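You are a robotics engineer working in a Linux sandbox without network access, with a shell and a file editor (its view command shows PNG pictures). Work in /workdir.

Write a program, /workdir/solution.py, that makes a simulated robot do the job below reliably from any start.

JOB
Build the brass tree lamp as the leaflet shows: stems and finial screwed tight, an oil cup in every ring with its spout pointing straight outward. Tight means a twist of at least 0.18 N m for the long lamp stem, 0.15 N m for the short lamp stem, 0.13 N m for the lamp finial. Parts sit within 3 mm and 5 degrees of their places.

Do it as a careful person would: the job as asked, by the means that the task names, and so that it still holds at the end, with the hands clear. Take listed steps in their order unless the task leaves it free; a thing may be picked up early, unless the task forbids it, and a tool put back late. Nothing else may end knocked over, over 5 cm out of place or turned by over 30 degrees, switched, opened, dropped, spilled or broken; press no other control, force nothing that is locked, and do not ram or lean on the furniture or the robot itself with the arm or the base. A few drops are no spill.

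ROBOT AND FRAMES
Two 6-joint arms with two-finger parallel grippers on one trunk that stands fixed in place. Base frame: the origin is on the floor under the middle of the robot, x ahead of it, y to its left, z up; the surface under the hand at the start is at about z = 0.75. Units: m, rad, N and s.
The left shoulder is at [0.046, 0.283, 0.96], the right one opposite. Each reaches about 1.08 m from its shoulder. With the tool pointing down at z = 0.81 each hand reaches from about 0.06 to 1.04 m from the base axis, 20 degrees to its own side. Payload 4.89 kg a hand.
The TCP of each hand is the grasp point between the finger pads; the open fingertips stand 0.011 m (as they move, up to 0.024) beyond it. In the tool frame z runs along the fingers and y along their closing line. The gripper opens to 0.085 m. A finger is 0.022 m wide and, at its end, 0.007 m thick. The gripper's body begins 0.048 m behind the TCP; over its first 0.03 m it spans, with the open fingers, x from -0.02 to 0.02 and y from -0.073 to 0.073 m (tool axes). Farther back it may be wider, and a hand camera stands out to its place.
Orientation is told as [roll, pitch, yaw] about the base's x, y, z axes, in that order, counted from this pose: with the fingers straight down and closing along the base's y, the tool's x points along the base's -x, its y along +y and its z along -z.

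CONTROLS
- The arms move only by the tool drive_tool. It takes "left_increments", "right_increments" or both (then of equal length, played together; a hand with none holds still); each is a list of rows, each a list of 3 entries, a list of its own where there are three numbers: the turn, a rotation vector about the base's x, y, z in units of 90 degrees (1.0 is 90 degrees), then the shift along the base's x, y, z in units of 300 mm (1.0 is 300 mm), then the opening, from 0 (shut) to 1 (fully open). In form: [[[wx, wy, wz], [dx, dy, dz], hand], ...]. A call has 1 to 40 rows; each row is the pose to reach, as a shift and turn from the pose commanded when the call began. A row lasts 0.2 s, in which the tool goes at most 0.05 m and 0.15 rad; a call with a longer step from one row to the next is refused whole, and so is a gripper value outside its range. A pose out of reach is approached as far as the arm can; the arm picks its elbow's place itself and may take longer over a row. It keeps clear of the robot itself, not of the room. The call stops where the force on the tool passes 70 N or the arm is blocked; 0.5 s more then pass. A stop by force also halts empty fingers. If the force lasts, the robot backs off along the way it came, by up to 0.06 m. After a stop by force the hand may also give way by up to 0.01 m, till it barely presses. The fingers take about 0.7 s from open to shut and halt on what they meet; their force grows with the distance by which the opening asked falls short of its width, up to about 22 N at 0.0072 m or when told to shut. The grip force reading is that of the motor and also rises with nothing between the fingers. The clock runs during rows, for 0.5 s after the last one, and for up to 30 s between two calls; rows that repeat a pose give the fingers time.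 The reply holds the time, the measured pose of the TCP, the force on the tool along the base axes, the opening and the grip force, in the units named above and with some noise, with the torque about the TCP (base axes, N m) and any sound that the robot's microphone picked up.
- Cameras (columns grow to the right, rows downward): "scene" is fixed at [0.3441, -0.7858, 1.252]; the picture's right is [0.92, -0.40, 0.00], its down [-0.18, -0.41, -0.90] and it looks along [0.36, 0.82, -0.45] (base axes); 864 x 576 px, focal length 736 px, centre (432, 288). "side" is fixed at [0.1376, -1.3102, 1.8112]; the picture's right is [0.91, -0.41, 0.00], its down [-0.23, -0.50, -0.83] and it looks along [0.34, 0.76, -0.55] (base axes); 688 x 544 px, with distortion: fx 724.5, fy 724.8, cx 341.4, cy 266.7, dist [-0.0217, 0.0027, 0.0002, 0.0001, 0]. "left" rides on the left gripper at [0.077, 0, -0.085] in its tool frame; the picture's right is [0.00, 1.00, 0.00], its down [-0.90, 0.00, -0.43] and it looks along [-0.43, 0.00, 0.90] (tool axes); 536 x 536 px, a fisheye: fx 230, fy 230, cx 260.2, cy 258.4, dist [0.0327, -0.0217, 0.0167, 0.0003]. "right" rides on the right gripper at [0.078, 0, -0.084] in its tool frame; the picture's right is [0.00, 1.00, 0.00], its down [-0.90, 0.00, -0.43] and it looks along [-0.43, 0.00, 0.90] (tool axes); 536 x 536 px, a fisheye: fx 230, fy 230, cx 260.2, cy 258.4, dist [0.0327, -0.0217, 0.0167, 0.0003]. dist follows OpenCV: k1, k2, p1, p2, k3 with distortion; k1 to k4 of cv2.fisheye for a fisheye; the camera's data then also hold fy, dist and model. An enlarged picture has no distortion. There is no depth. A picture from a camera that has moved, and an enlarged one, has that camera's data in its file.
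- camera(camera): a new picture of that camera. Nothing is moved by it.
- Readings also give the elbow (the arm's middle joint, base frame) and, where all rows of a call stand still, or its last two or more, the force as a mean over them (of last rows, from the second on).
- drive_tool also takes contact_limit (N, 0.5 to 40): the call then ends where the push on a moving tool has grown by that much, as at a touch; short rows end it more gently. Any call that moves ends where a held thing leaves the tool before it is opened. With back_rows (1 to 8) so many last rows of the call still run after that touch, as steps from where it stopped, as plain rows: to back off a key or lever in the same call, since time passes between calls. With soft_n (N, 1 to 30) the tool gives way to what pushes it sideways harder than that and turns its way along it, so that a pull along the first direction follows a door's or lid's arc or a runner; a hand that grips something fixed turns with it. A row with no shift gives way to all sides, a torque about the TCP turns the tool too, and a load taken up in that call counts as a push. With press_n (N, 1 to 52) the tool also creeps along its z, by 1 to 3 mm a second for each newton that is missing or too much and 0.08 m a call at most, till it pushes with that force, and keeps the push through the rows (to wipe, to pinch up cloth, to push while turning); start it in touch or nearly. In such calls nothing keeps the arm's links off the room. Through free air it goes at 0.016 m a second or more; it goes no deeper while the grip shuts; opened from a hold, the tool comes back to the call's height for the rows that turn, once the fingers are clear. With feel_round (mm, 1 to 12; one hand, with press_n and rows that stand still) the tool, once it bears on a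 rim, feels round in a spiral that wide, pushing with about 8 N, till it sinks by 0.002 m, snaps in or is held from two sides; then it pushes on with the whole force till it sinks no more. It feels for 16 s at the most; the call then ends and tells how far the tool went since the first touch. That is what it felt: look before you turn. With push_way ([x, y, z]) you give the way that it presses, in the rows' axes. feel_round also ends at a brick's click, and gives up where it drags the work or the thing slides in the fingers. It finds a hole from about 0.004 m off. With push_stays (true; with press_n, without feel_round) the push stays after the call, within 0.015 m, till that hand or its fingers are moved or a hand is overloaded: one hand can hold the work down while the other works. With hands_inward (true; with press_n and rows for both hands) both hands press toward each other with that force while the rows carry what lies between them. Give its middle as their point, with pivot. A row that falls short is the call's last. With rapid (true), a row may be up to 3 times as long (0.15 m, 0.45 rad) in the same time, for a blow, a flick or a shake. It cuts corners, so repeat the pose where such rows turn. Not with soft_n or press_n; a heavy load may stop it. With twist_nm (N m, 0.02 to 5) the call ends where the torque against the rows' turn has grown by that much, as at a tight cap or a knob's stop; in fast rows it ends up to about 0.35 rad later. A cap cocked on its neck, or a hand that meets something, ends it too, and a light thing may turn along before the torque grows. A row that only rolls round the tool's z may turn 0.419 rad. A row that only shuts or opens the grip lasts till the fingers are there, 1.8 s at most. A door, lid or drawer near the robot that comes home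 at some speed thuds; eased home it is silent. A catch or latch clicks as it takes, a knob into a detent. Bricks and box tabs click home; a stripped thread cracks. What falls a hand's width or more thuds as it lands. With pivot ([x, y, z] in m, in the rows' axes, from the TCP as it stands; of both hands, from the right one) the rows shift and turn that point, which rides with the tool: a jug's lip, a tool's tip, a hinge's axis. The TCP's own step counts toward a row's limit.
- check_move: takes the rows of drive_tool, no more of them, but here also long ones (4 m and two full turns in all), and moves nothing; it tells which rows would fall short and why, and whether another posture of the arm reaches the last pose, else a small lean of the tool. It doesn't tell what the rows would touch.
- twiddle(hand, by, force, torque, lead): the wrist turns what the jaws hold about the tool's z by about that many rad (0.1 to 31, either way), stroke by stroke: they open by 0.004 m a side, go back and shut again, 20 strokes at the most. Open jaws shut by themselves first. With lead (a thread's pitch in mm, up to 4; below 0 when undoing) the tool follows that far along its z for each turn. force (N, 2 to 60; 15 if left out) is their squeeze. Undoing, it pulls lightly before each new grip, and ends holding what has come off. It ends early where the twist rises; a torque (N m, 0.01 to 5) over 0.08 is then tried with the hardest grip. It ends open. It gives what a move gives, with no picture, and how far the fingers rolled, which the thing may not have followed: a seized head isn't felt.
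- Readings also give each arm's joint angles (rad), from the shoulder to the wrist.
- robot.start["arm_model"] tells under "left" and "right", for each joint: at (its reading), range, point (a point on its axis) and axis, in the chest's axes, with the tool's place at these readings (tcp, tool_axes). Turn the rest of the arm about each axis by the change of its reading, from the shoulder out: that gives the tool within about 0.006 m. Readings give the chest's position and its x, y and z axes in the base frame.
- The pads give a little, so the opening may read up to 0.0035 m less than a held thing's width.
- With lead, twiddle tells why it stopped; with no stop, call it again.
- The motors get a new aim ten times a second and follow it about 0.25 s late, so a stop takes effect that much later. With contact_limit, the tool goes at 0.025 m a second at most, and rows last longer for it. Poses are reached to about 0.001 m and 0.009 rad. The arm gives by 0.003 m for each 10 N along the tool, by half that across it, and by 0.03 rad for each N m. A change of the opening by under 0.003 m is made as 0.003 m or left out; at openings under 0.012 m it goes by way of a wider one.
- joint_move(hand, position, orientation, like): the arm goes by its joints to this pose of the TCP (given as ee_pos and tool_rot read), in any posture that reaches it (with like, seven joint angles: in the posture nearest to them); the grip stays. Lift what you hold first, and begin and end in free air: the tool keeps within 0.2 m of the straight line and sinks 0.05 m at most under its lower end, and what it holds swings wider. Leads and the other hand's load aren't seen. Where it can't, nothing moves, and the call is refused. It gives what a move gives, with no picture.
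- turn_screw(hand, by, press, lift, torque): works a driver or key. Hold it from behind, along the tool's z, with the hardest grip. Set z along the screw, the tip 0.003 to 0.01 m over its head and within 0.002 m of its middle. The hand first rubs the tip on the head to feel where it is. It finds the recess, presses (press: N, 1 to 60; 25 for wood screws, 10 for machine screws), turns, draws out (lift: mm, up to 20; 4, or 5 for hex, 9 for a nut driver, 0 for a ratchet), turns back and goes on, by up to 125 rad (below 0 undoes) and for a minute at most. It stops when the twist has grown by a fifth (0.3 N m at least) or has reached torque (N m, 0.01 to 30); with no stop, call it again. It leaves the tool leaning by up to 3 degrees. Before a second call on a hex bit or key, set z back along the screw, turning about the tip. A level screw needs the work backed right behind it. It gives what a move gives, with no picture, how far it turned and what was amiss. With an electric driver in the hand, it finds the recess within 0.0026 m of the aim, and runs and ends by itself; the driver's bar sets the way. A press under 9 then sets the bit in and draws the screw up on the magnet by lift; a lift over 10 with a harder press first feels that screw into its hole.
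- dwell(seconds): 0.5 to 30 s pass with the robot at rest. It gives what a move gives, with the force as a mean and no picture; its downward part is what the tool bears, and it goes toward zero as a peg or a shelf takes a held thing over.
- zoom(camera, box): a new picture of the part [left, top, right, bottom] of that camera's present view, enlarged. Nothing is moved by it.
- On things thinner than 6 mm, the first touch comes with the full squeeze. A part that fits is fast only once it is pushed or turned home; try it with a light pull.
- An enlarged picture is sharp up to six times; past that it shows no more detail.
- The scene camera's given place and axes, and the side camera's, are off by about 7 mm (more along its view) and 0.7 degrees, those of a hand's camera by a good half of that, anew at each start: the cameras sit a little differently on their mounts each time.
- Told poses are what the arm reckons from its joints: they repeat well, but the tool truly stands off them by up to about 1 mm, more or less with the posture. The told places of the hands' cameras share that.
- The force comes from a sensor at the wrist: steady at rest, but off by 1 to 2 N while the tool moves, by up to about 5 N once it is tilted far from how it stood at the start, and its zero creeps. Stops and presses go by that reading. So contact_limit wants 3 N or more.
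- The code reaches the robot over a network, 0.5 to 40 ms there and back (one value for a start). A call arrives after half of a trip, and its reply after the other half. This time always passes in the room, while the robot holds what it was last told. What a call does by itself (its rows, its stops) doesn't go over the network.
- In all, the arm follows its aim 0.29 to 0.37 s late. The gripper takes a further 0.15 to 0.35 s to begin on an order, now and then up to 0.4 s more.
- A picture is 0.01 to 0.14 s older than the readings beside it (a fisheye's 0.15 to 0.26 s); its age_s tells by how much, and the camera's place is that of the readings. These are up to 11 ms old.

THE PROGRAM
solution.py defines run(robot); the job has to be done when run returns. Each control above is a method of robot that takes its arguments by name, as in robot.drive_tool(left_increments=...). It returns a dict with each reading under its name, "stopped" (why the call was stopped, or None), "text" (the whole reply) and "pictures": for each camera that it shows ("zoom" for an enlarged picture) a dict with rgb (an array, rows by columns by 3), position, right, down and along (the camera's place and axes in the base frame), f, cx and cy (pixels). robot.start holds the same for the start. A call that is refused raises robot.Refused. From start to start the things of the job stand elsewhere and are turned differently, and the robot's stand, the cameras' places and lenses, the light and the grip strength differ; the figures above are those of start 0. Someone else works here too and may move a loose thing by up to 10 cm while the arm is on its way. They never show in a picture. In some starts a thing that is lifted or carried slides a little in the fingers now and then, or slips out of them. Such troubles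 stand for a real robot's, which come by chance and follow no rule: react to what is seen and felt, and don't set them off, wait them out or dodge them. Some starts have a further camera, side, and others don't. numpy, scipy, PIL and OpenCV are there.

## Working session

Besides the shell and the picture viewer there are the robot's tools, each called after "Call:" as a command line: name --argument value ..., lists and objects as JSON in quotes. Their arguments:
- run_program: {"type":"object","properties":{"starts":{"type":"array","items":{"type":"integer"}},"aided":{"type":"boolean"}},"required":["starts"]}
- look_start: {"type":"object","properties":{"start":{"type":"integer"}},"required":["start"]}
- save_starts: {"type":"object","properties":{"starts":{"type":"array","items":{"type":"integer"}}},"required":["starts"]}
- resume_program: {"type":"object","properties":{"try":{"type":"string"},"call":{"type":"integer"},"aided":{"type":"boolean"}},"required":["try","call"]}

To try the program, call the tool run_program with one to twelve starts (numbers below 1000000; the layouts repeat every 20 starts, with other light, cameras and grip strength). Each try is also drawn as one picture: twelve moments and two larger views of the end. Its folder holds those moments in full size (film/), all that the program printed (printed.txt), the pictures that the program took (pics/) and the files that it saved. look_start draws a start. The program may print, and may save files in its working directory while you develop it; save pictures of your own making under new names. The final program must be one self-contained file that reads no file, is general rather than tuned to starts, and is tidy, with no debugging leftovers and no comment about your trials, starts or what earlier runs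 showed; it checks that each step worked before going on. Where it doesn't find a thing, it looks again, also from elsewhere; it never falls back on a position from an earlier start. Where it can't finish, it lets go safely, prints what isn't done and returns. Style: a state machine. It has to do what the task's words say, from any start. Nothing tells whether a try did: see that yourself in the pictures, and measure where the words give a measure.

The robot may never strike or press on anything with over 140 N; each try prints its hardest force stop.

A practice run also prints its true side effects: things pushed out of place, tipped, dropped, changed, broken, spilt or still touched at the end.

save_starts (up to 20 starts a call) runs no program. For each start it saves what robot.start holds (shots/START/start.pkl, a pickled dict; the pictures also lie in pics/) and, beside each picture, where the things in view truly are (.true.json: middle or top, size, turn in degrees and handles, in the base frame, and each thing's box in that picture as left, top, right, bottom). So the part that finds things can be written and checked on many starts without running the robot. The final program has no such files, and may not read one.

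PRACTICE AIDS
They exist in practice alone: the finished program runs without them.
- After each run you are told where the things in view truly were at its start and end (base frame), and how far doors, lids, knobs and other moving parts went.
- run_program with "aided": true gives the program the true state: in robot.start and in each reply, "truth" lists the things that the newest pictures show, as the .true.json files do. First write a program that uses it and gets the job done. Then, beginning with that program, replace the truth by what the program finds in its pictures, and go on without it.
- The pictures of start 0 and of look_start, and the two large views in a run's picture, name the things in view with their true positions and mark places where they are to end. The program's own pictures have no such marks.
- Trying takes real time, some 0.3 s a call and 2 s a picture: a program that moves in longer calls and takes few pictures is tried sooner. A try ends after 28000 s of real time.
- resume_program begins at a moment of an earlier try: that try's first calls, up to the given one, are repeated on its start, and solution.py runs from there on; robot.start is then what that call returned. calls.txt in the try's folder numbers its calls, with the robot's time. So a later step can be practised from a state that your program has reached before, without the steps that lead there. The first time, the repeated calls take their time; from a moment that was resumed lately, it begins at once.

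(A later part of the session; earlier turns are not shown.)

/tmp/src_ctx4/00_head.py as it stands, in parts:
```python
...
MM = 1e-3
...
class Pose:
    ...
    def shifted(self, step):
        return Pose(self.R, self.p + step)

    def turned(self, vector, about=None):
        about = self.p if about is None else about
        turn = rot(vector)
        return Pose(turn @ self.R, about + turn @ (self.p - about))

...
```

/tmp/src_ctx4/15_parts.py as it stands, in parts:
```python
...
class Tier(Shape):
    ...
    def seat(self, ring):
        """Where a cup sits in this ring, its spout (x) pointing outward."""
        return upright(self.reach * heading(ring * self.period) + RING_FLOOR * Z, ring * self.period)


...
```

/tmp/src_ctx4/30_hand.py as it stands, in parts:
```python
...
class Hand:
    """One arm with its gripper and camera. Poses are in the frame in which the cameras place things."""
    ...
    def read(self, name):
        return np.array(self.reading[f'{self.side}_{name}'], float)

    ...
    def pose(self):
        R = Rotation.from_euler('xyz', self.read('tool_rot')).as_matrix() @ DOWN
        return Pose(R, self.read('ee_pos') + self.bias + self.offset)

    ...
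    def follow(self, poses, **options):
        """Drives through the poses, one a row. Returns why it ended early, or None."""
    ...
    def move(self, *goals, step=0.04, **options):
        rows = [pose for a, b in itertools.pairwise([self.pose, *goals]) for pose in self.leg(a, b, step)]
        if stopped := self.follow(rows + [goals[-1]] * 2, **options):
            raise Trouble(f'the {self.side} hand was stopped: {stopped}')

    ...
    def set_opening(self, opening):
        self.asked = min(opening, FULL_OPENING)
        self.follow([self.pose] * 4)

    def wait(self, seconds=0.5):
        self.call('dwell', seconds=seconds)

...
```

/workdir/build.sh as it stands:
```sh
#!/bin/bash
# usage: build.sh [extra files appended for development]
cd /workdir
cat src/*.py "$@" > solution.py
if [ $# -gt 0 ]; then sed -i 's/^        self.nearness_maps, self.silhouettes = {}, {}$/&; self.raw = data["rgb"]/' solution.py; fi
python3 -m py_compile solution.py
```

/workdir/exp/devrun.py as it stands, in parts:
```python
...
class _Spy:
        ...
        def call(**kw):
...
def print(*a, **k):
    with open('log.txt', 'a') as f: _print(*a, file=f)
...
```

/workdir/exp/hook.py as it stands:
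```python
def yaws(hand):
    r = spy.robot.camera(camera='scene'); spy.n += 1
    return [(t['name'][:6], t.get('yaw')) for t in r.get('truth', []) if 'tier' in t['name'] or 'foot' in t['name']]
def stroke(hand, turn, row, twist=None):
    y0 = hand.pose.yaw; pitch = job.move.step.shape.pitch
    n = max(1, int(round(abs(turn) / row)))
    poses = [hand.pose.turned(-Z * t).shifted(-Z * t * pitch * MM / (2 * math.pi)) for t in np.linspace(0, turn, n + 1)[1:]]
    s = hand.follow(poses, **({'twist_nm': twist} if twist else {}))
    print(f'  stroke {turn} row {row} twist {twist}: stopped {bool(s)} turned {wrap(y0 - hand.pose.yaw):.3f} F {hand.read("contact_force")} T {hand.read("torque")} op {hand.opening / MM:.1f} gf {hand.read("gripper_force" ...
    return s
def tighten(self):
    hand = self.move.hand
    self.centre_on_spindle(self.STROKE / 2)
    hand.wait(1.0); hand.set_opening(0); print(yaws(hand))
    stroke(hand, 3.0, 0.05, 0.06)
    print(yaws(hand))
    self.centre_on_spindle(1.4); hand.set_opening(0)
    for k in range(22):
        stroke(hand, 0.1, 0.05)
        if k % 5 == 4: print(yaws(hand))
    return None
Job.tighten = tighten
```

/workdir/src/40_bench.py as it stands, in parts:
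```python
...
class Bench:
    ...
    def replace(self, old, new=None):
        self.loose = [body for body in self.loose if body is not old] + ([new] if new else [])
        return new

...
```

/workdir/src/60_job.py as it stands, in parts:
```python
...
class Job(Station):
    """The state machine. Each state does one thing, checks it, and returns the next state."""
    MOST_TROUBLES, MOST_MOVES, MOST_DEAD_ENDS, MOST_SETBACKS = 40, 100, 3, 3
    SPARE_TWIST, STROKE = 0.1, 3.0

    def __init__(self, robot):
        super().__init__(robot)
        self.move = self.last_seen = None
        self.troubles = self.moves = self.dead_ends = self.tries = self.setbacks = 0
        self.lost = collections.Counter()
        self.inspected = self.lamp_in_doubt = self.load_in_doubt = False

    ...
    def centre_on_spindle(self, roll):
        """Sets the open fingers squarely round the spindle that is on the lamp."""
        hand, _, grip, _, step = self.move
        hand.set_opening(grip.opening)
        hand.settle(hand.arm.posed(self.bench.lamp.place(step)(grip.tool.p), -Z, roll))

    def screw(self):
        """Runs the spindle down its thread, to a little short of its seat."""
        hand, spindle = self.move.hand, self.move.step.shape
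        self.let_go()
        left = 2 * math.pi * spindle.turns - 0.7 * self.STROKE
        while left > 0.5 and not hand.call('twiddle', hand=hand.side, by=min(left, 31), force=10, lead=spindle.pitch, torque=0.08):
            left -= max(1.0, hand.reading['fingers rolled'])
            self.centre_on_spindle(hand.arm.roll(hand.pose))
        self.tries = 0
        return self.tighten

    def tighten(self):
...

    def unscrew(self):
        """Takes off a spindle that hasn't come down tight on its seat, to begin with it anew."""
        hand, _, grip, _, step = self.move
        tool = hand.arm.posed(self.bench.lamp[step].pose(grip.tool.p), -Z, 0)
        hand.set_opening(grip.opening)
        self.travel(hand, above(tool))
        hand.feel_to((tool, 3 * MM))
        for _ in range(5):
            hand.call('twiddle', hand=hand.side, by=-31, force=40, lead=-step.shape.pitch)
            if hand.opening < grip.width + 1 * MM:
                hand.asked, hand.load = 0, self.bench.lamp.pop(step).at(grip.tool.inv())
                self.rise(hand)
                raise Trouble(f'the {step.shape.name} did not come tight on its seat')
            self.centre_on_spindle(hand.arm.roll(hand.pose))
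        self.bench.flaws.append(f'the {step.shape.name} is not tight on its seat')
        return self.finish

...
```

```bash
cd /workdir && cat runs/022_start9/log.txt | cut -c1-200
```

```text
      wait: Tz -0.020 op 41.6 yaw -1.814
[('lamp f', -90.0), ('large ', -30.0), ('medium', -88.0), ('small ', -75.0)]
    #299 l 20 rows {'twist_nm': 0.06} -> stopped in row 5 (left hand): the torque grew by the amount asked F[-0.1  0.4 -0.1] T[-0.04 -0.02 -0.1 ] op 27.2
  stroke 3.0 row 0.05 twist 0.06: stopped True turned 2.170 F [-0.1  0.4 -0.1] T [-0.04 -0.02 -0.1 ] op 27.2 gf 21.4
[('lamp f', -90.0), ('large ', -30.0), ('medium', -88.0), ('small ', -75.0)]
  stroke 0.1 row 0.05 twist None: stopped False turned 0.097 F [-0.2 -0.3  0. ] T [ 0.03 -0.04  0.17] op 27.2 gf 21.4
  stroke 0.1 row 0.05 twist None: stopped False turned 0.098 F [ 0.1 -0.6 -0.4] T [0.04 0.01 0.23] op 27.2 gf 21.9
  stroke 0.1 row 0.05 twist None: stopped False turned 0.100 F [ 0.8 -0.8  0.2] T [0.11 0.08 0.32] op 27.2 gf 21.7
  stroke 0.1 row 0.05 twist None: stopped False turned 0.099 F [ 0.2  0.1 -0.4] T [-0.02  0.01  0.27] op 27.5 gf 21.9
  stroke 0.1 row 0.05 twist None: stopped False turned 0.101 F [0.9 1.  0. ] T [0.01 0.03 0.19] op 28.2 gf 21.6
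[('lamp f', -90.0), ('large ', -30.0), ('medium', -89.0), ('small ', -75.0)]
  stroke 0.1 row 0.05 twist None: stopped False turned 0.100 F [ 0.3 -0.8 -0.3] T [0.04 0.1  0.13] op 28.2 gf 21.4
  stroke 0.1 row 0.05 twist None: stopped False turned 0.101 F [-0.1 -0.6  0. ] T [0.   0.06 0.1 ] op 27.5 gf 21.5
  stroke 0.1 row 0.05 twist None: stopped False turned 0.103 F [ 0.1 -0.8 -0.1] T [0.02 0.06 0.12] op 27.2 gf 22.0
  stroke 0.1 row 0.05 twist None: stopped False turned 0.093 F [ 1.1 -0.5 -0.5] T [0.02 0.02 0.34] op 27.2 gf 21.3
  stroke 0.1 row 0.05 twist None: stopped False turned 0.104 F [ 0.3 -0.7  0.1] T [0.06 0.03 0.24] op 27.5 gf 21.7
[('lamp f', -90.0), ('large ', -30.0), ('medium', -90.0), ('small ', -75.0)]
  stroke 0.1 row 0.05 twist None: stopped False turned 0.101 F [ 0.3  0.3 -0.3] T [-0.06  0.02  0.19] op 28.2 gf 22.1
  stroke 0.1 row 0.05 twist None: stopped False turned 0.100 F [ 1.1 -1.4 -0.2] T [0.05 0.08 0.14] op 28.2 gf 21.7
  stroke 0.1 row 0.05 twist None: stopped False turned 0.103 F [-0.2 -0.4  0.1] T [ 0.04 -0.01  0.05] op 27.5 gf 21.8
  stroke 0.1 row 0.05 twist None: stopped False turned 0.092 F [ 0.9 -0.1  0.1] T [-0.06 -0.02  0.26] op 27.2 gf 21.7
  stroke 0.1 row 0.05 twist None: stopped False turned 0.105 F [ 0.6 -0.3 -0.2] T [0.01 0.03 0.28] op 27.5 gf 21.7
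[('lamp f', -90.0), ('large ', -30.0), ('medium', -91.0), ('small ', -75.0)]
  stroke 0.1 row 0.05 twist None: stopped False turned 0.096 F [-0.2  0.  -0.1] T [-0.02  0.    0.19] op 28.2 gf 22.0
  stroke 0.1 row 0.05 twist None: stopped False turned 0.106 F [ 0.1 -0.3  0.4] T [0.01 0.03 0.16] op 28.2 gf 21.9
  stroke 0.1 row 0.05 twist None: stopped False turned 0.100 F [ 0.2  0.  -0.1] T [-0.03  0.02  0.12] op 27.5 gf 22.1
  stroke 0.1 row 0.05 twist None: stopped False turned 0.101 F [-0.4 -0.2 -0.2] T [ 0.02 -0.03  0.16] op 27.2 gf 21.8
  stroke 0.1 row 0.05 twist None: stopped False turned 0.089 F [ 0.3 -0.2 -0.2] T [-0.01  0.03  0.34] op 27.2 gf 21.8
[('lamp f', -91.0), ('large ', -30.0), ('medium', -91.0), ('small ', -75.0)]
  stroke 0.1 row 0.05 twist None: stopped False turned 0.108 F [ 0.3 -0.4  0. ] T [0.01 0.02 0.24] op 27.5 gf 22.2
  stroke 0.1 row 0.05 twist None: stopped False turned 0.098 F [ 0.2 -0.4  0. ] T [0.03 0.07 0.17] op 28.2 gf 22.2
JUDGE [('lamp f', -91.0, 0, 0.81), ('large ', -30.0, 0, 0.842), ('medium', -92.0, 0, 0.928), ('small ', -75.0, 0, 0.767)]
JUDGE cups 12 6:1/-1/0 6:1/-1/0 6:260/30/0 6:1/0/0 6:1/-1/0 6:332/30/0 6:262/-30/0 6:334/-30/0 6:1/0/0 6:2/0/0 6:262/-30/0 6:334/-30/0
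```

```bash
cd /workdir && rm exp/hook.py && python - <<'EOF'
def sub(f,a,b):
    s=open(f).read(); assert s.count(a)==1,(f,a,s.count(a)); open(f,'w').write(s.replace(a,b))
J='src/60_job.py'
s=open(J).read()
a=s.index('    def tighten(self):'); b=s.index('    def unscrew(self):')
s=s[:a]+'''    def seat(self):
        """Turns the spindle slowly till it meets its seat."""
        hand, pitch = self.move.hand, self.move.step.shape.pitch * MM
        for _ in range(16):
            self.centre_on_spindle(self.STROKE / 2)
            hand.set_opening(0)
            stroke = [hand.pose.turned(-Z * turn).shifted(-Z * turn * pitch / (2 * math.pi))
                      for turn in np.linspace(0, self.STROKE, 61)[1:]]
            if hand.follow(stroke, twist_nm=0.06):
                return self.tighten
        return self.unscrew

    def tighten(self):
        """Turns the spindle on in short steps till the wrist reads enough twist; harder if the pads slip on it."""
        hand, spindle = self.move.hand, self.move.step.shape
        for attempt in range(12):
            enough = spindle.twist + max(0.08 - 0.02 * attempt, 0.04)
            self.centre_on_spindle(0)
            hand.wait(1.0)
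            zero = hand.read('torque')[2]
            hand.set_opening(0)
            for _ in range(9):
                hand.follow([hand.pose.turned(-Z * turn) for turn in (0.04, 0.08)])
                if hand.read('torque')[2] - zero > enough:
                    return self.release
            self.centre_on_spindle(0)
            if 'torque asked' in (hand.call('twiddle', hand=hand.side, by=0.3, force=60, lead=spindle.pitch, torque=enough) or ''):
                return self.release
        return self.unscrew

'''+s[b:]
open(J,'w').write(s)
sub(J,"    SPARE_TWIST, STROKE = 0.1, 3.0","    STROKE = 3.0")
sub(J,"""        self.tries = 0
        return self.tighten
""","""        return self.seat
""")
EOF
cat >> exp/devrun.py <<'EOF'
_hf = Hand.follow
def _follow(self, poses, **k):
    poses = list(poses); r = _hf(self, poses, **k)
    if len(poses) == 2 and not k: print('      step: Tz %.2f op %.1f gf %.0f' % (self.read('torque')[2], self.opening / MM, self.read('gripper_force')))
    return r
Hand.follow = _follow
EOF
cat > exp/sm.sh <<'EOF'
#!/bin/bash
# summary of the runs with this number
for d in /workdir/runs/$1_start*; do echo "== $(basename $d) $(grep -E '^\[' $d/log.txt | tail -1)"
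grep -E "^[a-zA-Z]|SOUND|DROP|stray: seeds [1-9]" $d/log.txt | sed 's/; the commanded pose is now the measured one//; s/stopped in row . (.* hand): //' | cut -c1-${2:-190}
awk '/\] tighten$/{printf " |"} $1=="step:"{printf " %s", $3; g=$7} /twiddle.*.by.: 0.3,/{printf " TW"} END{print " gf", g}' $d/log.txt; done
EOF
./build.sh exp/devrun.py
```

```text
(no output)
```

Call:
run_program --starts '[14,15,16,17,19,6]' --aided true

```text
start 14: the program ran to its end; ended at 2092 s after 684 calls; force stops 0; side effects: none; picture: runs/023_start14/film.png
truly, at the start (base frame, m): lamp foot middle [0.67, 0.0, 0.81], turned -90.0 degrees; oil cup middle [0.575, -0.159, 0.772], turned -90.0 degrees; oil cup middle [0.575, -0.234, 0.772], turned -90.0 degrees; oil cup middle [0.575, -0.309, 0.772], turned -90.0 degrees; large lamp tier middle [0.65, 0.305, 0.767], turned 0.0 degrees; oil cup middle [0.649, -0.159, 0.772], turned -90.0 degrees; oil cup middle [0.649, -0.234, 0.772], turned -90.0 degrees; medium lamp tier middle [0.81, 0.165, 0.767], turned -70.0 degrees; oil cup middle [0.575, -0.384, 0.772], turned -90.0 degrees; oil cup middle [0.649, -0.309, 0.772], turned -90.0 degrees; oil cup middle [0.649, -0.384, 0.772], turned -90.0 degrees; oil cup middle [0.723, -0.159, 0.772], turned -90.0 degrees; small lamp tier middle [0.841, 0.348, 0.767], turned -75.0 degrees; oil cup middle [0.723, -0.234, 0.772], turned -90.0 degrees; oil cup middle [0.723, -0.309, 0.772], turned -90.0 degrees; oil cup middle [0.723, -0.384, 0.772], turned -90.0 degrees
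truly, at the end (base frame, m): lamp foot middle [0.669, 0.0, 0.81], turned -90.0 degrees; oil cup middle [0.625, 0.08, 0.85], turned 119.0 degrees; oil cup middle [0.715, -0.08, 0.85], turned -61.0 degrees; oil cup middle [0.619, -0.047, 0.936], turned -138.0 degrees; large lamp tier middle [0.67, 0.0, 0.842], turned -31.0 degrees; oil cup middle [0.761, -0.002, 0.85], turned -1.0 degrees; oil cup middle [0.577, 0.0, 0.85], turned 179.0 degrees; medium lamp tier middle [0.67, -0.001, 0.928], turned -92.0 degrees; oil cup middle [0.648, 0.046, 1.004], turned 116.0 degrees; oil cup middle [0.72, 0.046, 0.936], turned 43.0 degrees; oil cup middle [0.716, -0.051, 0.936], turned -47.0 degrees; oil cup middle [0.717, 0.079, 0.85], turned 59.0 degrees; small lamp tier middle [0.682, -0.001, 0.996], turned -95.0 degrees; oil cup middle [0.623, -0.08, 0.85], turned -121.0 degrees; oil cup middle [0.624, 0.05, 0.936], turned 133.0 degrees; oil cup middle [0.721, -0.004, 1.004], turned -5.0 degrees

start 15: the program ran to its end; ended at 1748 s after 526 calls; force stops 0; side effects: none; picture: runs/023_start15/film.png
truly, at the start (base frame, m): lamp foot middle [0.67, 0.05, 0.81], turned -90.0 degrees; oil cup middle [0.575, -0.109, 0.772], turned -90.0 degrees; oil cup middle [0.575, -0.184, 0.772], turned -90.0 degrees; oil cup middle [0.575, -0.259, 0.772], turned -90.0 degrees; large lamp tier middle [0.65, 0.355, 0.767], turned 0.0 degrees; oil cup middle [0.649, -0.109, 0.772], turned -90.0 degrees; oil cup middle [0.649, -0.184, 0.772], turned -90.0 degrees; medium lamp tier middle [0.81, 0.215, 0.767], turned -70.0 degrees; oil cup middle [0.575, -0.334, 0.772], turned -90.0 degrees; oil cup middle [0.649, -0.259, 0.772], turned -90.0 degrees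; oil cup middle [0.649, -0.334, 0.772], turned -90.0 degrees; oil cup middle [0.723, -0.109, 0.772], turned -90.0 degrees; small lamp tier middle [0.841, 0.398, 0.767], turned -75.0 degrees; oil cup middle [0.723, -0.184, 0.772], turned -90.0 degrees; oil cup middle [0.723, -0.259, 0.772], turned -90.0 degrees; oil cup middle [0.723, -0.334, 0.772], turned -90.0 degrees
truly, at the end (base frame, m): lamp foot middle [0.67, 0.05, 0.81], turned -90.0 degrees; oil cup middle [0.625, 0.13, 0.85], turned 120.0 degrees; oil cup middle [0.717, -0.029, 0.85], turned -60.0 degrees; oil cup middle [0.621, 0.002, 0.936], turned -136.0 degrees; large lamp tier middle [0.67, 0.05, 0.842], turned -30.0 degrees; oil cup middle [0.762, 0.051, 0.85], turned 0.0 degrees; oil cup middle [0.578, 0.049, 0.85], turned 180.0 degrees; medium lamp tier middle [0.67, 0.051, 0.928], turned -91.0 degrees; oil cup middle [0.645, 0.094, 1.004], turned 119.0 degrees; oil cup middle [0.719, 0.098, 0.936], turned 44.0 degrees; oil cup middle [0.718, 0.001, 0.936], turned -46.0 degrees; oil cup middle [0.716, 0.13, 0.85], turned 61.0 degrees; small lamp tier middle [0.682, 0.05, 0.996], turned -91.0 degrees; oil cup middle [0.624, -0.029, 0.85], turned -120.0 degrees; oil cup middle [0.622, 0.099, 0.936], turned 134.0 degrees; oil cup middle [0.721, 0.049, 1.004], turned -2.0 degrees

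start 16: the program ran to its end; ended at 1916 s after 555 calls; force stops 0; side effects: none; picture: runs/023_start16/film.png
truly, at the start (base frame, m): lamp foot middle [0.62, 0.1, 0.81], turned -90.0 degrees; oil cup middle [0.525, -0.059, 0.772], turned -90.0 degrees; oil cup middle [0.525, -0.134, 0.772], turned -90.0 degrees; oil cup middle [0.525, -0.209, 0.772], turned -90.0 degrees; large lamp tier middle [0.6, 0.405, 0.767], turned 0.0 degrees; oil cup middle [0.599, -0.059, 0.772], turned -90.0 degrees; oil cup middle [0.599, -0.134, 0.772], turned -90.0 degrees; medium lamp tier middle [0.76, 0.265, 0.767], turned -70.0 degrees; oil cup middle [0.525, -0.284, 0.772], turned -90.0 degrees; oil cup middle [0.599, -0.209, 0.772], turned -90.0 degrees; oil cup middle [0.599, -0.284, 0.772], turned -90.0 degrees; oil cup middle [0.673, -0.059, 0.772], turned -90.0 degrees; small lamp tier middle [0.791, 0.448, 0.767], turned -75.0 degrees; oil cup middle [0.673, -0.134, 0.772], turned -90.0 degrees; oil cup middle [0.673, -0.209, 0.772], turned -90.0 degrees; oil cup middle [0.673, -0.284, 0.772], turned -90.0 degrees
truly, at the end (base frame, m): lamp foot middle [0.62, 0.1, 0.81], turned -90.0 degrees; oil cup middle [0.574, 0.179, 0.85], turned 120.0 degrees; oil cup middle [0.667, 0.021, 0.85], turned -59.0 degrees; oil cup middle [0.573, 0.05, 0.936], turned -134.0 degrees; large lamp tier middle [0.62, 0.1, 0.842], turned -30.0 degrees; oil cup middle [0.713, 0.1, 0.85], turned 0.0 degrees; oil cup middle [0.528, 0.1, 0.85], turned -179.0 degrees; medium lamp tier middle [0.62, 0.1, 0.928], turned -89.0 degrees; oil cup middle [0.592, 0.143, 1.004], turned 122.0 degrees; oil cup middle [0.668, 0.148, 0.936], turned 46.0 degrees;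 oil cup middle [0.671, 0.053, 0.936], turned -43.0 degrees; oil cup middle [0.666, 0.18, 0.85], turned 60.0 degrees; small lamp tier middle [0.632, 0.101, 0.996], turned -88.0 degrees; oil cup middle [0.575, 0.021, 0.85], turned -120.0 degrees; oil cup middle [0.571, 0.146, 0.936], turned 136.0 degrees; oil cup middle [0.671, 0.103, 1.004], turned 3.0 degrees

start 17: the program ran to its end; ended at 1866 s after 548 calls; force stops 0; side effects: none; picture: runs/023_start17/film.png
truly, at the start (base frame, m): lamp foot middle [0.62, 0.0, 0.81], turned -90.0 degrees; oil cup middle [0.525, -0.159, 0.772], turned -90.0 degrees; oil cup middle [0.525, -0.234, 0.772], turned -90.0 degrees; oil cup middle [0.525, -0.309, 0.772], turned -90.0 degrees; large lamp tier middle [0.6, 0.305, 0.767], turned 0.0 degrees; oil cup middle [0.599, -0.159, 0.772], turned -90.0 degrees; oil cup middle [0.599, -0.234, 0.772], turned -90.0 degrees; medium lamp tier middle [0.76, 0.165, 0.767], turned -70.0 degrees; oil cup middle [0.525, -0.384, 0.772], turned -90.0 degrees; oil cup middle [0.599, -0.309, 0.772], turned -90.0 degrees; oil cup middle [0.599, -0.384, 0.772], turned -90.0 degrees; oil cup middle [0.673, -0.159, 0.772], turned -90.0 degrees; small lamp tier middle [0.791, 0.348, 0.767], turned -75.0 degrees; oil cup middle [0.673, -0.234, 0.772], turned -90.0 degrees; oil cup middle [0.673, -0.309, 0.772], turned -90.0 degrees; oil cup middle [0.673, -0.384, 0.772], turned -90.0 degrees
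truly, at the end (base frame, m): lamp foot middle [0.62, 0.0, 0.81], turned -90.0 degrees; oil cup middle [0.575, 0.078, 0.85], turned 119.0 degrees; oil cup middle [0.667, -0.08, 0.85], turned -60.0 degrees; oil cup middle [0.572, -0.049, 0.936], turned -136.0 degrees; large lamp tier middle [0.621, -0.001, 0.842], turned -30.0 degrees; oil cup middle [0.714, -0.001, 0.85], turned 0.0 degrees; oil cup middle [0.529, -0.001, 0.85], turned -180.0 degrees; medium lamp tier middle [0.621, -0.001, 0.928], turned -91.0 degrees; oil cup middle [0.597, 0.044, 1.004], turned 117.0 degrees; oil cup middle [0.67, 0.047, 0.936], turned 44.0 degrees; oil cup middle [0.669, -0.05, 0.936], turned -45.0 degrees; oil cup middle [0.666, 0.078, 0.85], turned 59.0 degrees; small lamp tier middle [0.633, -0.001, 0.996], turned -93.0 degrees; oil cup middle [0.575, -0.081, 0.85], turned -120.0 degrees; oil cup middle [0.574, 0.048, 0.936], turned 133.0 degrees; oil cup middle [0.671, -0.003, 1.004], turned -2.0 degrees

start 19: the program ran to its end; ended at 1646 s after 503 calls; force stops 0; side effects: none; picture: runs/023_start19/film.png
truly, at the start (base frame, m): lamp foot middle [0.62, 0.1, 0.81], turned -90.0 degrees; oil cup middle [0.525, -0.059, 0.772], turned -90.0 degrees; oil cup middle [0.525, -0.134, 0.772], turned -90.0 degrees; oil cup middle [0.525, -0.209, 0.772], turned -90.0 degrees; large lamp tier middle [0.6, 0.405, 0.767], turned 0.0 degrees; oil cup middle [0.599, -0.059, 0.772], turned -90.0 degrees; oil cup middle [0.599, -0.134, 0.772], turned -90.0 degrees; medium lamp tier middle [0.76, 0.265, 0.767], turned -70.0 degrees; oil cup middle [0.525, -0.284, 0.772], turned -90.0 degrees; oil cup middle [0.599, -0.209, 0.772], turned -90.0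 degrees; oil cup middle [0.599, -0.284, 0.772], turned -90.0 degrees; oil cup middle [0.673, -0.059, 0.772], turned -90.0 degrees; small lamp tier middle [0.791, 0.448, 0.767], turned -75.0 degrees; oil cup middle [0.673, -0.134, 0.772], turned -90.0 degrees; oil cup middle [0.673, -0.209, 0.772], turned -90.0 degrees; oil cup middle [0.673, -0.284, 0.772], turned -90.0 degrees
truly, at the end (base frame, m): lamp foot middle [0.62, 0.1, 0.81], turned -91.0 degrees; oil cup middle [0.575, 0.18, 0.85], turned 120.0 degrees; oil cup middle [0.666, 0.02, 0.85], turned -60.0 degrees; oil cup middle [0.572, 0.051, 0.936], turned -135.0 degrees; large lamp tier middle [0.62, 0.1, 0.842], turned -30.0 degrees; oil cup middle [0.712, 0.099, 0.85], turned -1.0 degrees; oil cup middle [0.528, 0.101, 0.85], turned 179.0 degrees; medium lamp tier middle [0.62, 0.1, 0.928], turned -89.0 degrees; oil cup middle [0.596, 0.144, 1.004], turned 118.0 degrees; oil cup middle [0.667, 0.148, 0.936], turned 45.0 degrees; oil cup middle [0.669, 0.052, 0.936], turned -45.0 degrees; oil cup middle [0.667, 0.18, 0.85], turned 60.0 degrees; small lamp tier middle [0.632, 0.099, 0.996], turned -92.0 degrees; oil cup middle [0.574, 0.021, 0.85], turned -120.0 degrees; oil cup middle [0.571, 0.148, 0.936], turned 135.0 degrees; oil cup middle [0.671, 0.098, 1.004], turned -2.0 degrees

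start 6: the program ran to its end; ended at 1922 s after 593 calls; force stops 0; side effects: none; picture: runs/023_start6/film.png
truly, at the start (base frame, m): lamp foot middle [0.67, 0.05, 0.81], turned -90.0 degrees; oil cup middle [0.575, -0.109, 0.772], turned -90.0 degrees; oil cup middle [0.575, -0.184, 0.772], turned -90.0 degrees; oil cup middle [0.575, -0.259, 0.772], turned -90.0 degrees; large lamp tier middle [0.65, 0.355, 0.767], turned 0.0 degrees; oil cup middle [0.649, -0.109, 0.772], turned -90.0 degrees; oil cup middle [0.649, -0.184, 0.772], turned -90.0 degrees; medium lamp tier middle [0.81, 0.215, 0.767], turned -70.0 degrees; oil cup middle [0.575, -0.334, 0.772], turned -90.0 degrees; oil cup middle [0.649, -0.259, 0.772], turned -90.0 degrees; oil cup middle [0.649, -0.334, 0.772], turned -90.0 degrees; oil cup middle [0.723, -0.109, 0.772], turned -90.0 degrees; small lamp tier middle [0.841, 0.398, 0.767], turned -75.0 degrees; oil cup middle [0.723, -0.184, 0.772], turned -90.0 degrees; oil cup middle [0.723, -0.259, 0.772], turned -90.0 degrees; oil cup middle [0.723, -0.334, 0.772], turned -90.0 degrees
truly, at the end (base frame, m): lamp foot middle [0.67, 0.05, 0.81], turned -90.0 degrees; oil cup middle [0.625, 0.13, 0.85], turned 120.0 degrees; oil cup middle [0.718, -0.029, 0.85], turned -60.0 degrees; oil cup middle [0.622, 0.003, 0.936], turned -136.0 degrees; large lamp tier middle [0.671, 0.05, 0.842], turned -30.0 degrees; oil cup middle [0.763, 0.05, 0.85], turned 0.0 degrees; oil cup middle [0.578, 0.049, 0.85], turned 180.0 degrees; medium lamp tier middle [0.671, 0.05, 0.928], turned -91.0 degrees; oil cup middle [0.643, 0.008, 1.004], turned -124.0 degrees; oil cup middle [0.721, 0.098, 0.936], turned 44.0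 degrees; oil cup middle [0.719, 0.001, 0.936], turned -46.0 degrees; oil cup middle [0.718, 0.13, 0.85], turned 60.0 degrees; small lamp tier middle [0.683, 0.049, 0.996], turned -93.0 degrees; oil cup middle [0.625, -0.031, 0.85], turned -120.0 degrees; oil cup middle [0.624, 0.1, 0.936], turned 133.0 degrees; oil cup middle [0.722, 0.047, 1.004], turned -3.0 degrees
```

```bash
cd /workdir && exp/sm.sh 023
```

```text
== 023_start14 [680 t=2057 cpu=265] finish
grasp: the right hand was stopped: the held thing left the tool
carry: the right hand was stopped: the held thing left the tool
grasp: the right hand was stopped: the held thing left the tool
grasp: the fingers did not close on the oil cup
approach: the oil cup is not where it was
The lamp is built.
JUDGE [('lamp f', -90.0, 0, 0.81), ('large ', -31.0, 0, 0.842), ('medium', -92.0, 0, 0.928), ('small ', -95.0, 0, 0.996)]
JUDGE cups 12 6:1/0/0 6:1/0/0 6:0/0/0 6:2/0/0 6:0/0/0 6:2/0/0 4:0/-1/0 4:1/0/0 4:1/0/0 4:2/0/0 3:1/1/0 3:2/0/0
 | 0.23 0.40 | 0.11 0.19 0.19 0.07 0.22 | 0.10 0.14 0.19 0.20 0.15 0.16 0.11 0.26 gf 35
== 023_start15 [522 t=1713 cpu=222] finish
grasp: the right hand was stopped: the held thing left the tool
The lamp is built.
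JUDGE [('lamp f', -90.0, 0, 0.81), ('large ', -30.0, 0, 0.842), ('medium', -91.0, 0, 0.928), ('small ', -91.0, 0, 0.996)]
JUDGE cups 12 6:1/0/0 6:1/0/0 6:1/0/0 6:1/0/0 6:0/1/0 6:1/0/0 4:1/0/0 4:1/0/0 4:1/0/0 4:1/0/0 3:1/0/0 3:1/-1/0
 | 0.25 0.17 0.12 0.28 | 0.13 0.21 0.24 0.21 0.10 0.27 | 0.12 0.15 0.18 0.27 gf 25
== 023_start16 [551 t=1881 cpu=280] finish
approach: the long lamp stem is not where it was
aim: the lamp does not look as it should
The lamp is built.
JUDGE [('lamp f', -90.0, 0, 0.81), ('large ', -30.0, 0, 0.842), ('medium', -89.0, 0, 0.928), ('small ', -88.0, 0, 0.996)]
JUDGE cups 12 6:1/0/0 6:1/1/0 6:1/0/0 6:0/1/0 6:0/0/0 6:1/0/0 4:1/0/0 4:1/0/0 4:2/1/0 4:1/0/0 3:1/0/0 3:1/1/0
 | 0.19 0.29 | 0.14 0.21 0.26 | 0.05 0.10 0.12 0.18 0.20 gf 34
== 023_start17 [544 t=1831 cpu=248] finish
grasp: the fingers did not close on the oil cup
approach: the oil cup is not where it was
The lamp is built.
JUDGE [('lamp f', -90.0, 0, 0.81), ('large ', -30.0, 0, 0.842), ('medium', -91.0, 0, 0.928), ('small ', -93.0, 0, 0.996)]
JUDGE cups 12 6:2/-1/0 6:1/0/0 6:2/0/0 6:2/0/0 6:2/-1/0 6:2/0/0 4:2/0/0 4:1/0/0 4:2/1/0 4:2/-1/0 3:1/0/0 3:1/1/0
 | 0.12 0.10 0.27 | 0.14 0.22 | 0.09 0.09 0.14 0.13 0.08 0.19 0.21 gf 24
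== 023_start19 [499 t=1611 cpu=203] finish
The lamp is built.
JUDGE [('lamp f', -91.0, 0, 0.81), ('large ', -30.0, 0, 0.842), ('medium', -89.0, 0, 0.928), ('small ', -92.0, 0, 0.996)]
JUDGE cups 12 6:1/0/0 6:0/0/0 6:1/-1/0 6:1/-1/0 6:1/0/0 6:1/0/0 4:1/-1/0 4:1/-1/0 4:1/-1/0 4:1/-1/0 3:1/0/0 3:1/0/0
 | 0.25 0.37 | 0.09 0.17 0.26 | 0.09 0.10 0.14 0.17 0.22 gf 43
== 023_start6 [589 t=1887 cpu=243] finish
aim: the medium lamp tier was not seen well in the fingers
grasp: the left hand was stopped: the held thing left the tool
grasp: the left hand was stopped: the held thing left the tool
grasp: the right hand was stopped: the held thing left the tool
    stray: seeds 312 views 4 ('oil cup', array([ 0.558, -0.345,  0.773]), 'tilt 57 agr 0.67 like 0.90') 3s
The lamp is built.
JUDGE [('lamp f', -90.0, 0, 0.81), ('large ', -30.0, 0, 0.842), ('medium', -91.0, 0, 0.928), ('small ', -93.0, 0, 0.996)]
JUDGE cups 12 6:1/0/0 6:2/0/0 6:1/0/0 6:1/0/0 6:2/0/0 6:2/0/0 4:1/0/0 4:2/0/0 4:2/0/0 4:2/-1/0 3:0/-1/0 3:2/0/0
 | 0.03 0.03 0.05 0.05 0.05 0.03 0.05 0.19 0.26 TW | 0.14 0.22 0.25 | 0.10 0.14 0.14 0.17 0.19 0.09 0.21 0.32 gf 34
```

```bash
cd /workdir && grep -B14 -A22 "lamp does not look" runs/023_start16/log.txt | cut -c1-170; echo; grep -B8 -A24 "not seen well" runs/023_start6/log.txt | cut -c1-170; echo;  grep -B8 -A18 "did not close" runs/023_start17/log.txt | cut -c1-170
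```

```text
[409 t=1323 cpu=163] lower
      felt False off goal [0.48 0.49 1.14]
[413 t=1331 cpu=163] release
[415 t=1336 cpu=163] choose
[415 t=1336 cpu=164] approach r lamp finial [ 0.586 -0.214  0.795] -> lamp finial tilt 0->0 lean 0 w 26
    close: shift [-0.4   0.33  0.  ] turn 0.7 agr 0.79 like 0.88
[417 t=1340 cpu=164] grasp
      felt False off goal [ 0.16 -0.12 -0.06]
[420 t=1349 cpu=164] carry
[421 t=1354 cpu=164] aim
    held: shift [-0.12 -0.01  0.37] turn [ 0.3 -0.3 -0. ] agr 0.64->0.65 like 0.91
    lamp: shift [ 0.17 -0.31 -0.21] yaws [ 0.2 46.7  0.6] agr [0.81 0.7  0.57 0.54 0.82 0.35]
    lamp: shift [ 0.12 -0.34 -0.24] yaws [ 0.1 46.7  5.3] agr [0.82 0.71 0.58 0.51 0.8  0.35]
    lamp: shift [-0.15 -0.15  0.2 ] yaws [-1.3 48.   2.5] agr [0.6  0.55 0.51 0.44 0.59 0.73]
aim: the lamp does not look as it should
[422 t=1354 cpu=171] recover
      wait: Tz 0.010 op 25.6 yaw -2.795
[423 t=1362 cpu=171] carry
[424 t=1367 cpu=171] aim
    held: shift [-0.13  0.    0.16] turn [ 0.   0.4 -0.1] agr 0.73->0.76 like 0.91
[425 t=1367 cpu=172] lower
      felt False off goal [0.35 0.62 1.27]
[429 t=1375 cpu=172] release
[431 t=1379 cpu=172] choose
[431 t=1379 cpu=172] inspect
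    lamp: shift [ 0.16 -0.1  -0.11] yaws [ 0.2 46.8  1.2] agr [0.76 0.61 0.55 0.59 0.59 0.56]
    close: shift [-3.57  2.27  0.  ] turn -36.0 agr 0.76 like 0.65
    plan: []
    seated oil cup off [-0.18 -0.36  0.1 ] tilt 0.2 turn -0.2 agr 0.78
    seated oil cup off [-0.27 -0.38 -0.22] tilt 0.3 turn -0.3 agr 0.75
    seated oil cup off [-0.19 -0.59 -0.44] tilt 0.2 turn 0.7 agr 0.76
    seated oil cup off [-0.4  -0.28 -0.25] tilt 0.2 turn 0.5 agr 0.75
    seated oil cup off [ 0.17  0.38 -0.17] tilt 0.1 turn 0.4 agr 0.71
    seated oil cup off [-0.46  0.4  -0.18] tilt 0.2 turn -0.1 agr 0.75
    seated oil cup off [ 0.33 -0.74 -0.18] tilt 0.3 turn -1.0 agr 0.78
    seated oil cup off [-0.01 -0.65 -0.15] tilt 0.2 turn 0.0 agr 0.80
    seated oil cup off [-0.11 -0.3  -0.11] tilt 0.0 turn -0.0 agr 0.76

[234 t=701 cpu=86] choose
[234 t=701 cpu=86] approach l medium lamp tier [0.81  0.215 0.769] -> medium lamp tier tilt 0->0 lean 0 w 30
    close: shift [0.01 0.37 0.  ] turn 0.0 agr 0.68 like 0.86
[237 t=716 cpu=87] grasp
      felt False off goal [ 0.37 -0.05 -0.18]
[240 t=725 cpu=87] carry
[241 t=731 cpu=88] aim
    held: shift [-0.14  0.02  0.38] turn [-0.  -0.7  0.8] agr 0.22->0.26 like 0.62
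aim: the medium lamp tier was not seen well in the fingers
[242 t=731 cpu=88] recover
      wait: Tz -0.010 op 29.1 yaw 2.709
[243 t=733 cpu=89] carry
[244 t=738 cpu=89] aim
    held: shift [ 3.19 -0.05  9.23] turn [ 0.2 20.2  0.3] agr 0.08->0.20 like 0.45
[245 t=738 cpu=89] lower
    #249 l 33 rows {'contact_limit': 4.0} -> stopped in row 30 (left hand): touch F[ 0.2 -0.3 -1.2] T[0.04 0.   0.03] op 28.8
      felt True off goal [-0.07  0.22  5.73]
[249 t=749 cpu=89] release
[251 t=753 cpu=89] choose
[251 t=753 cpu=89] search
    plan: [('medium lamp tier', [0.616, 0.307, 0.769], 0)]
[262 t=784 cpu=94] choose
[262 t=784 cpu=94] approach l medium lamp tier [0.616 0.307 0.769] -> medium lamp tier tilt 0->0 lean 0 w 30
    close: shift [ 0.26 -0.11  0.  ] turn -0.0 agr 0.72 like 0.86
[264 t=790 cpu=94] grasp
      felt False off goal [-0.2   0.27  0.03]
    #267 l 9 rows {} -> stopped in row 9 (left hand): the held thing left the tool F[-0.2 -0.7  0.1] T[ 0.1  -0.05  0.01] op 0.0
grasp: the left hand was stopped: stopped in row 9 (left hand): the held thing left the tool; the commanded pose is now the measured one
[267 t=798 cpu=94] recover
      wait: Tz 0.020 op 0.0 yaw -2.905
[269 t=802 cpu=94] choose
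[269 t=802 cpu=94] search
    plan: [('medium lamp tier', [0.615, 0.307, 0.769], 0)]

[155 t=503 cpu=62] check
    lamp: shift [-0.35 -0.01 -0.28] yaws [-0.2] agr [0.82 0.69 0.56]
    seated long lamp stem off [-0.07 -0.14 -0.22] tilt 0.6 turn -0.0 agr 0.64
[160 t=514 cpu=65] choose
[160 t=514 cpu=66] approach r oil cup [ 0.599 -0.161  0.771] -> oil cup 1 of the large lamp tier tilt 0->0 lean 0 w 41
    close: shift [0.37 0.04 0.  ] turn 0.0 agr 0.96 like 0.96
[163 t=527 cpu=66] grasp
      felt False off goal [ 0.27  0.24 -0.05]
grasp: the fingers did not close on the oil cup
[165 t=534 cpu=66] recover
[167 t=539 cpu=66] choose
[167 t=539 cpu=68] approach r oil cup [ 0.599 -0.161  0.771] -> oil cup 1 of the large lamp tier tilt 0->0 lean 0 w 41
    close: shift [ 8.43 16.36  0.  ] turn 174.1 agr 0.02 like -0.30
approach: the oil cup is not where it was
[169 t=548 cpu=69] recover
[169 t=548 cpu=69] choose
[169 t=548 cpu=69] search
    close: shift [-4.67  1.83  0.  ] turn -42.0 agr 0.63 like 0.79
    plan: [('oil cup', [0.632, -0.117, 0.771], 0)]
[179 t=573 cpu=75] choose
[179 t=573 cpu=79] approach r oil cup [ 0.632 -0.117  0.771] -> oil cup 1 of the large lamp tier tilt 0->0 lean 15 w 41
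    close: shift [-0.12  0.76  0.  ] turn 1.1 agr 0.64 like 0.95
[181 t=588 cpu=80] grasp
      felt False off goal [0.17 0.06 0.43]
[184 t=598 cpu=80] carry
[185 t=604 cpu=80] aim
    held: shift [ 0.72 -0.17 -1.18] turn [-0.3 -0.6  1.2] agr 0.62->0.90 like 0.95
```

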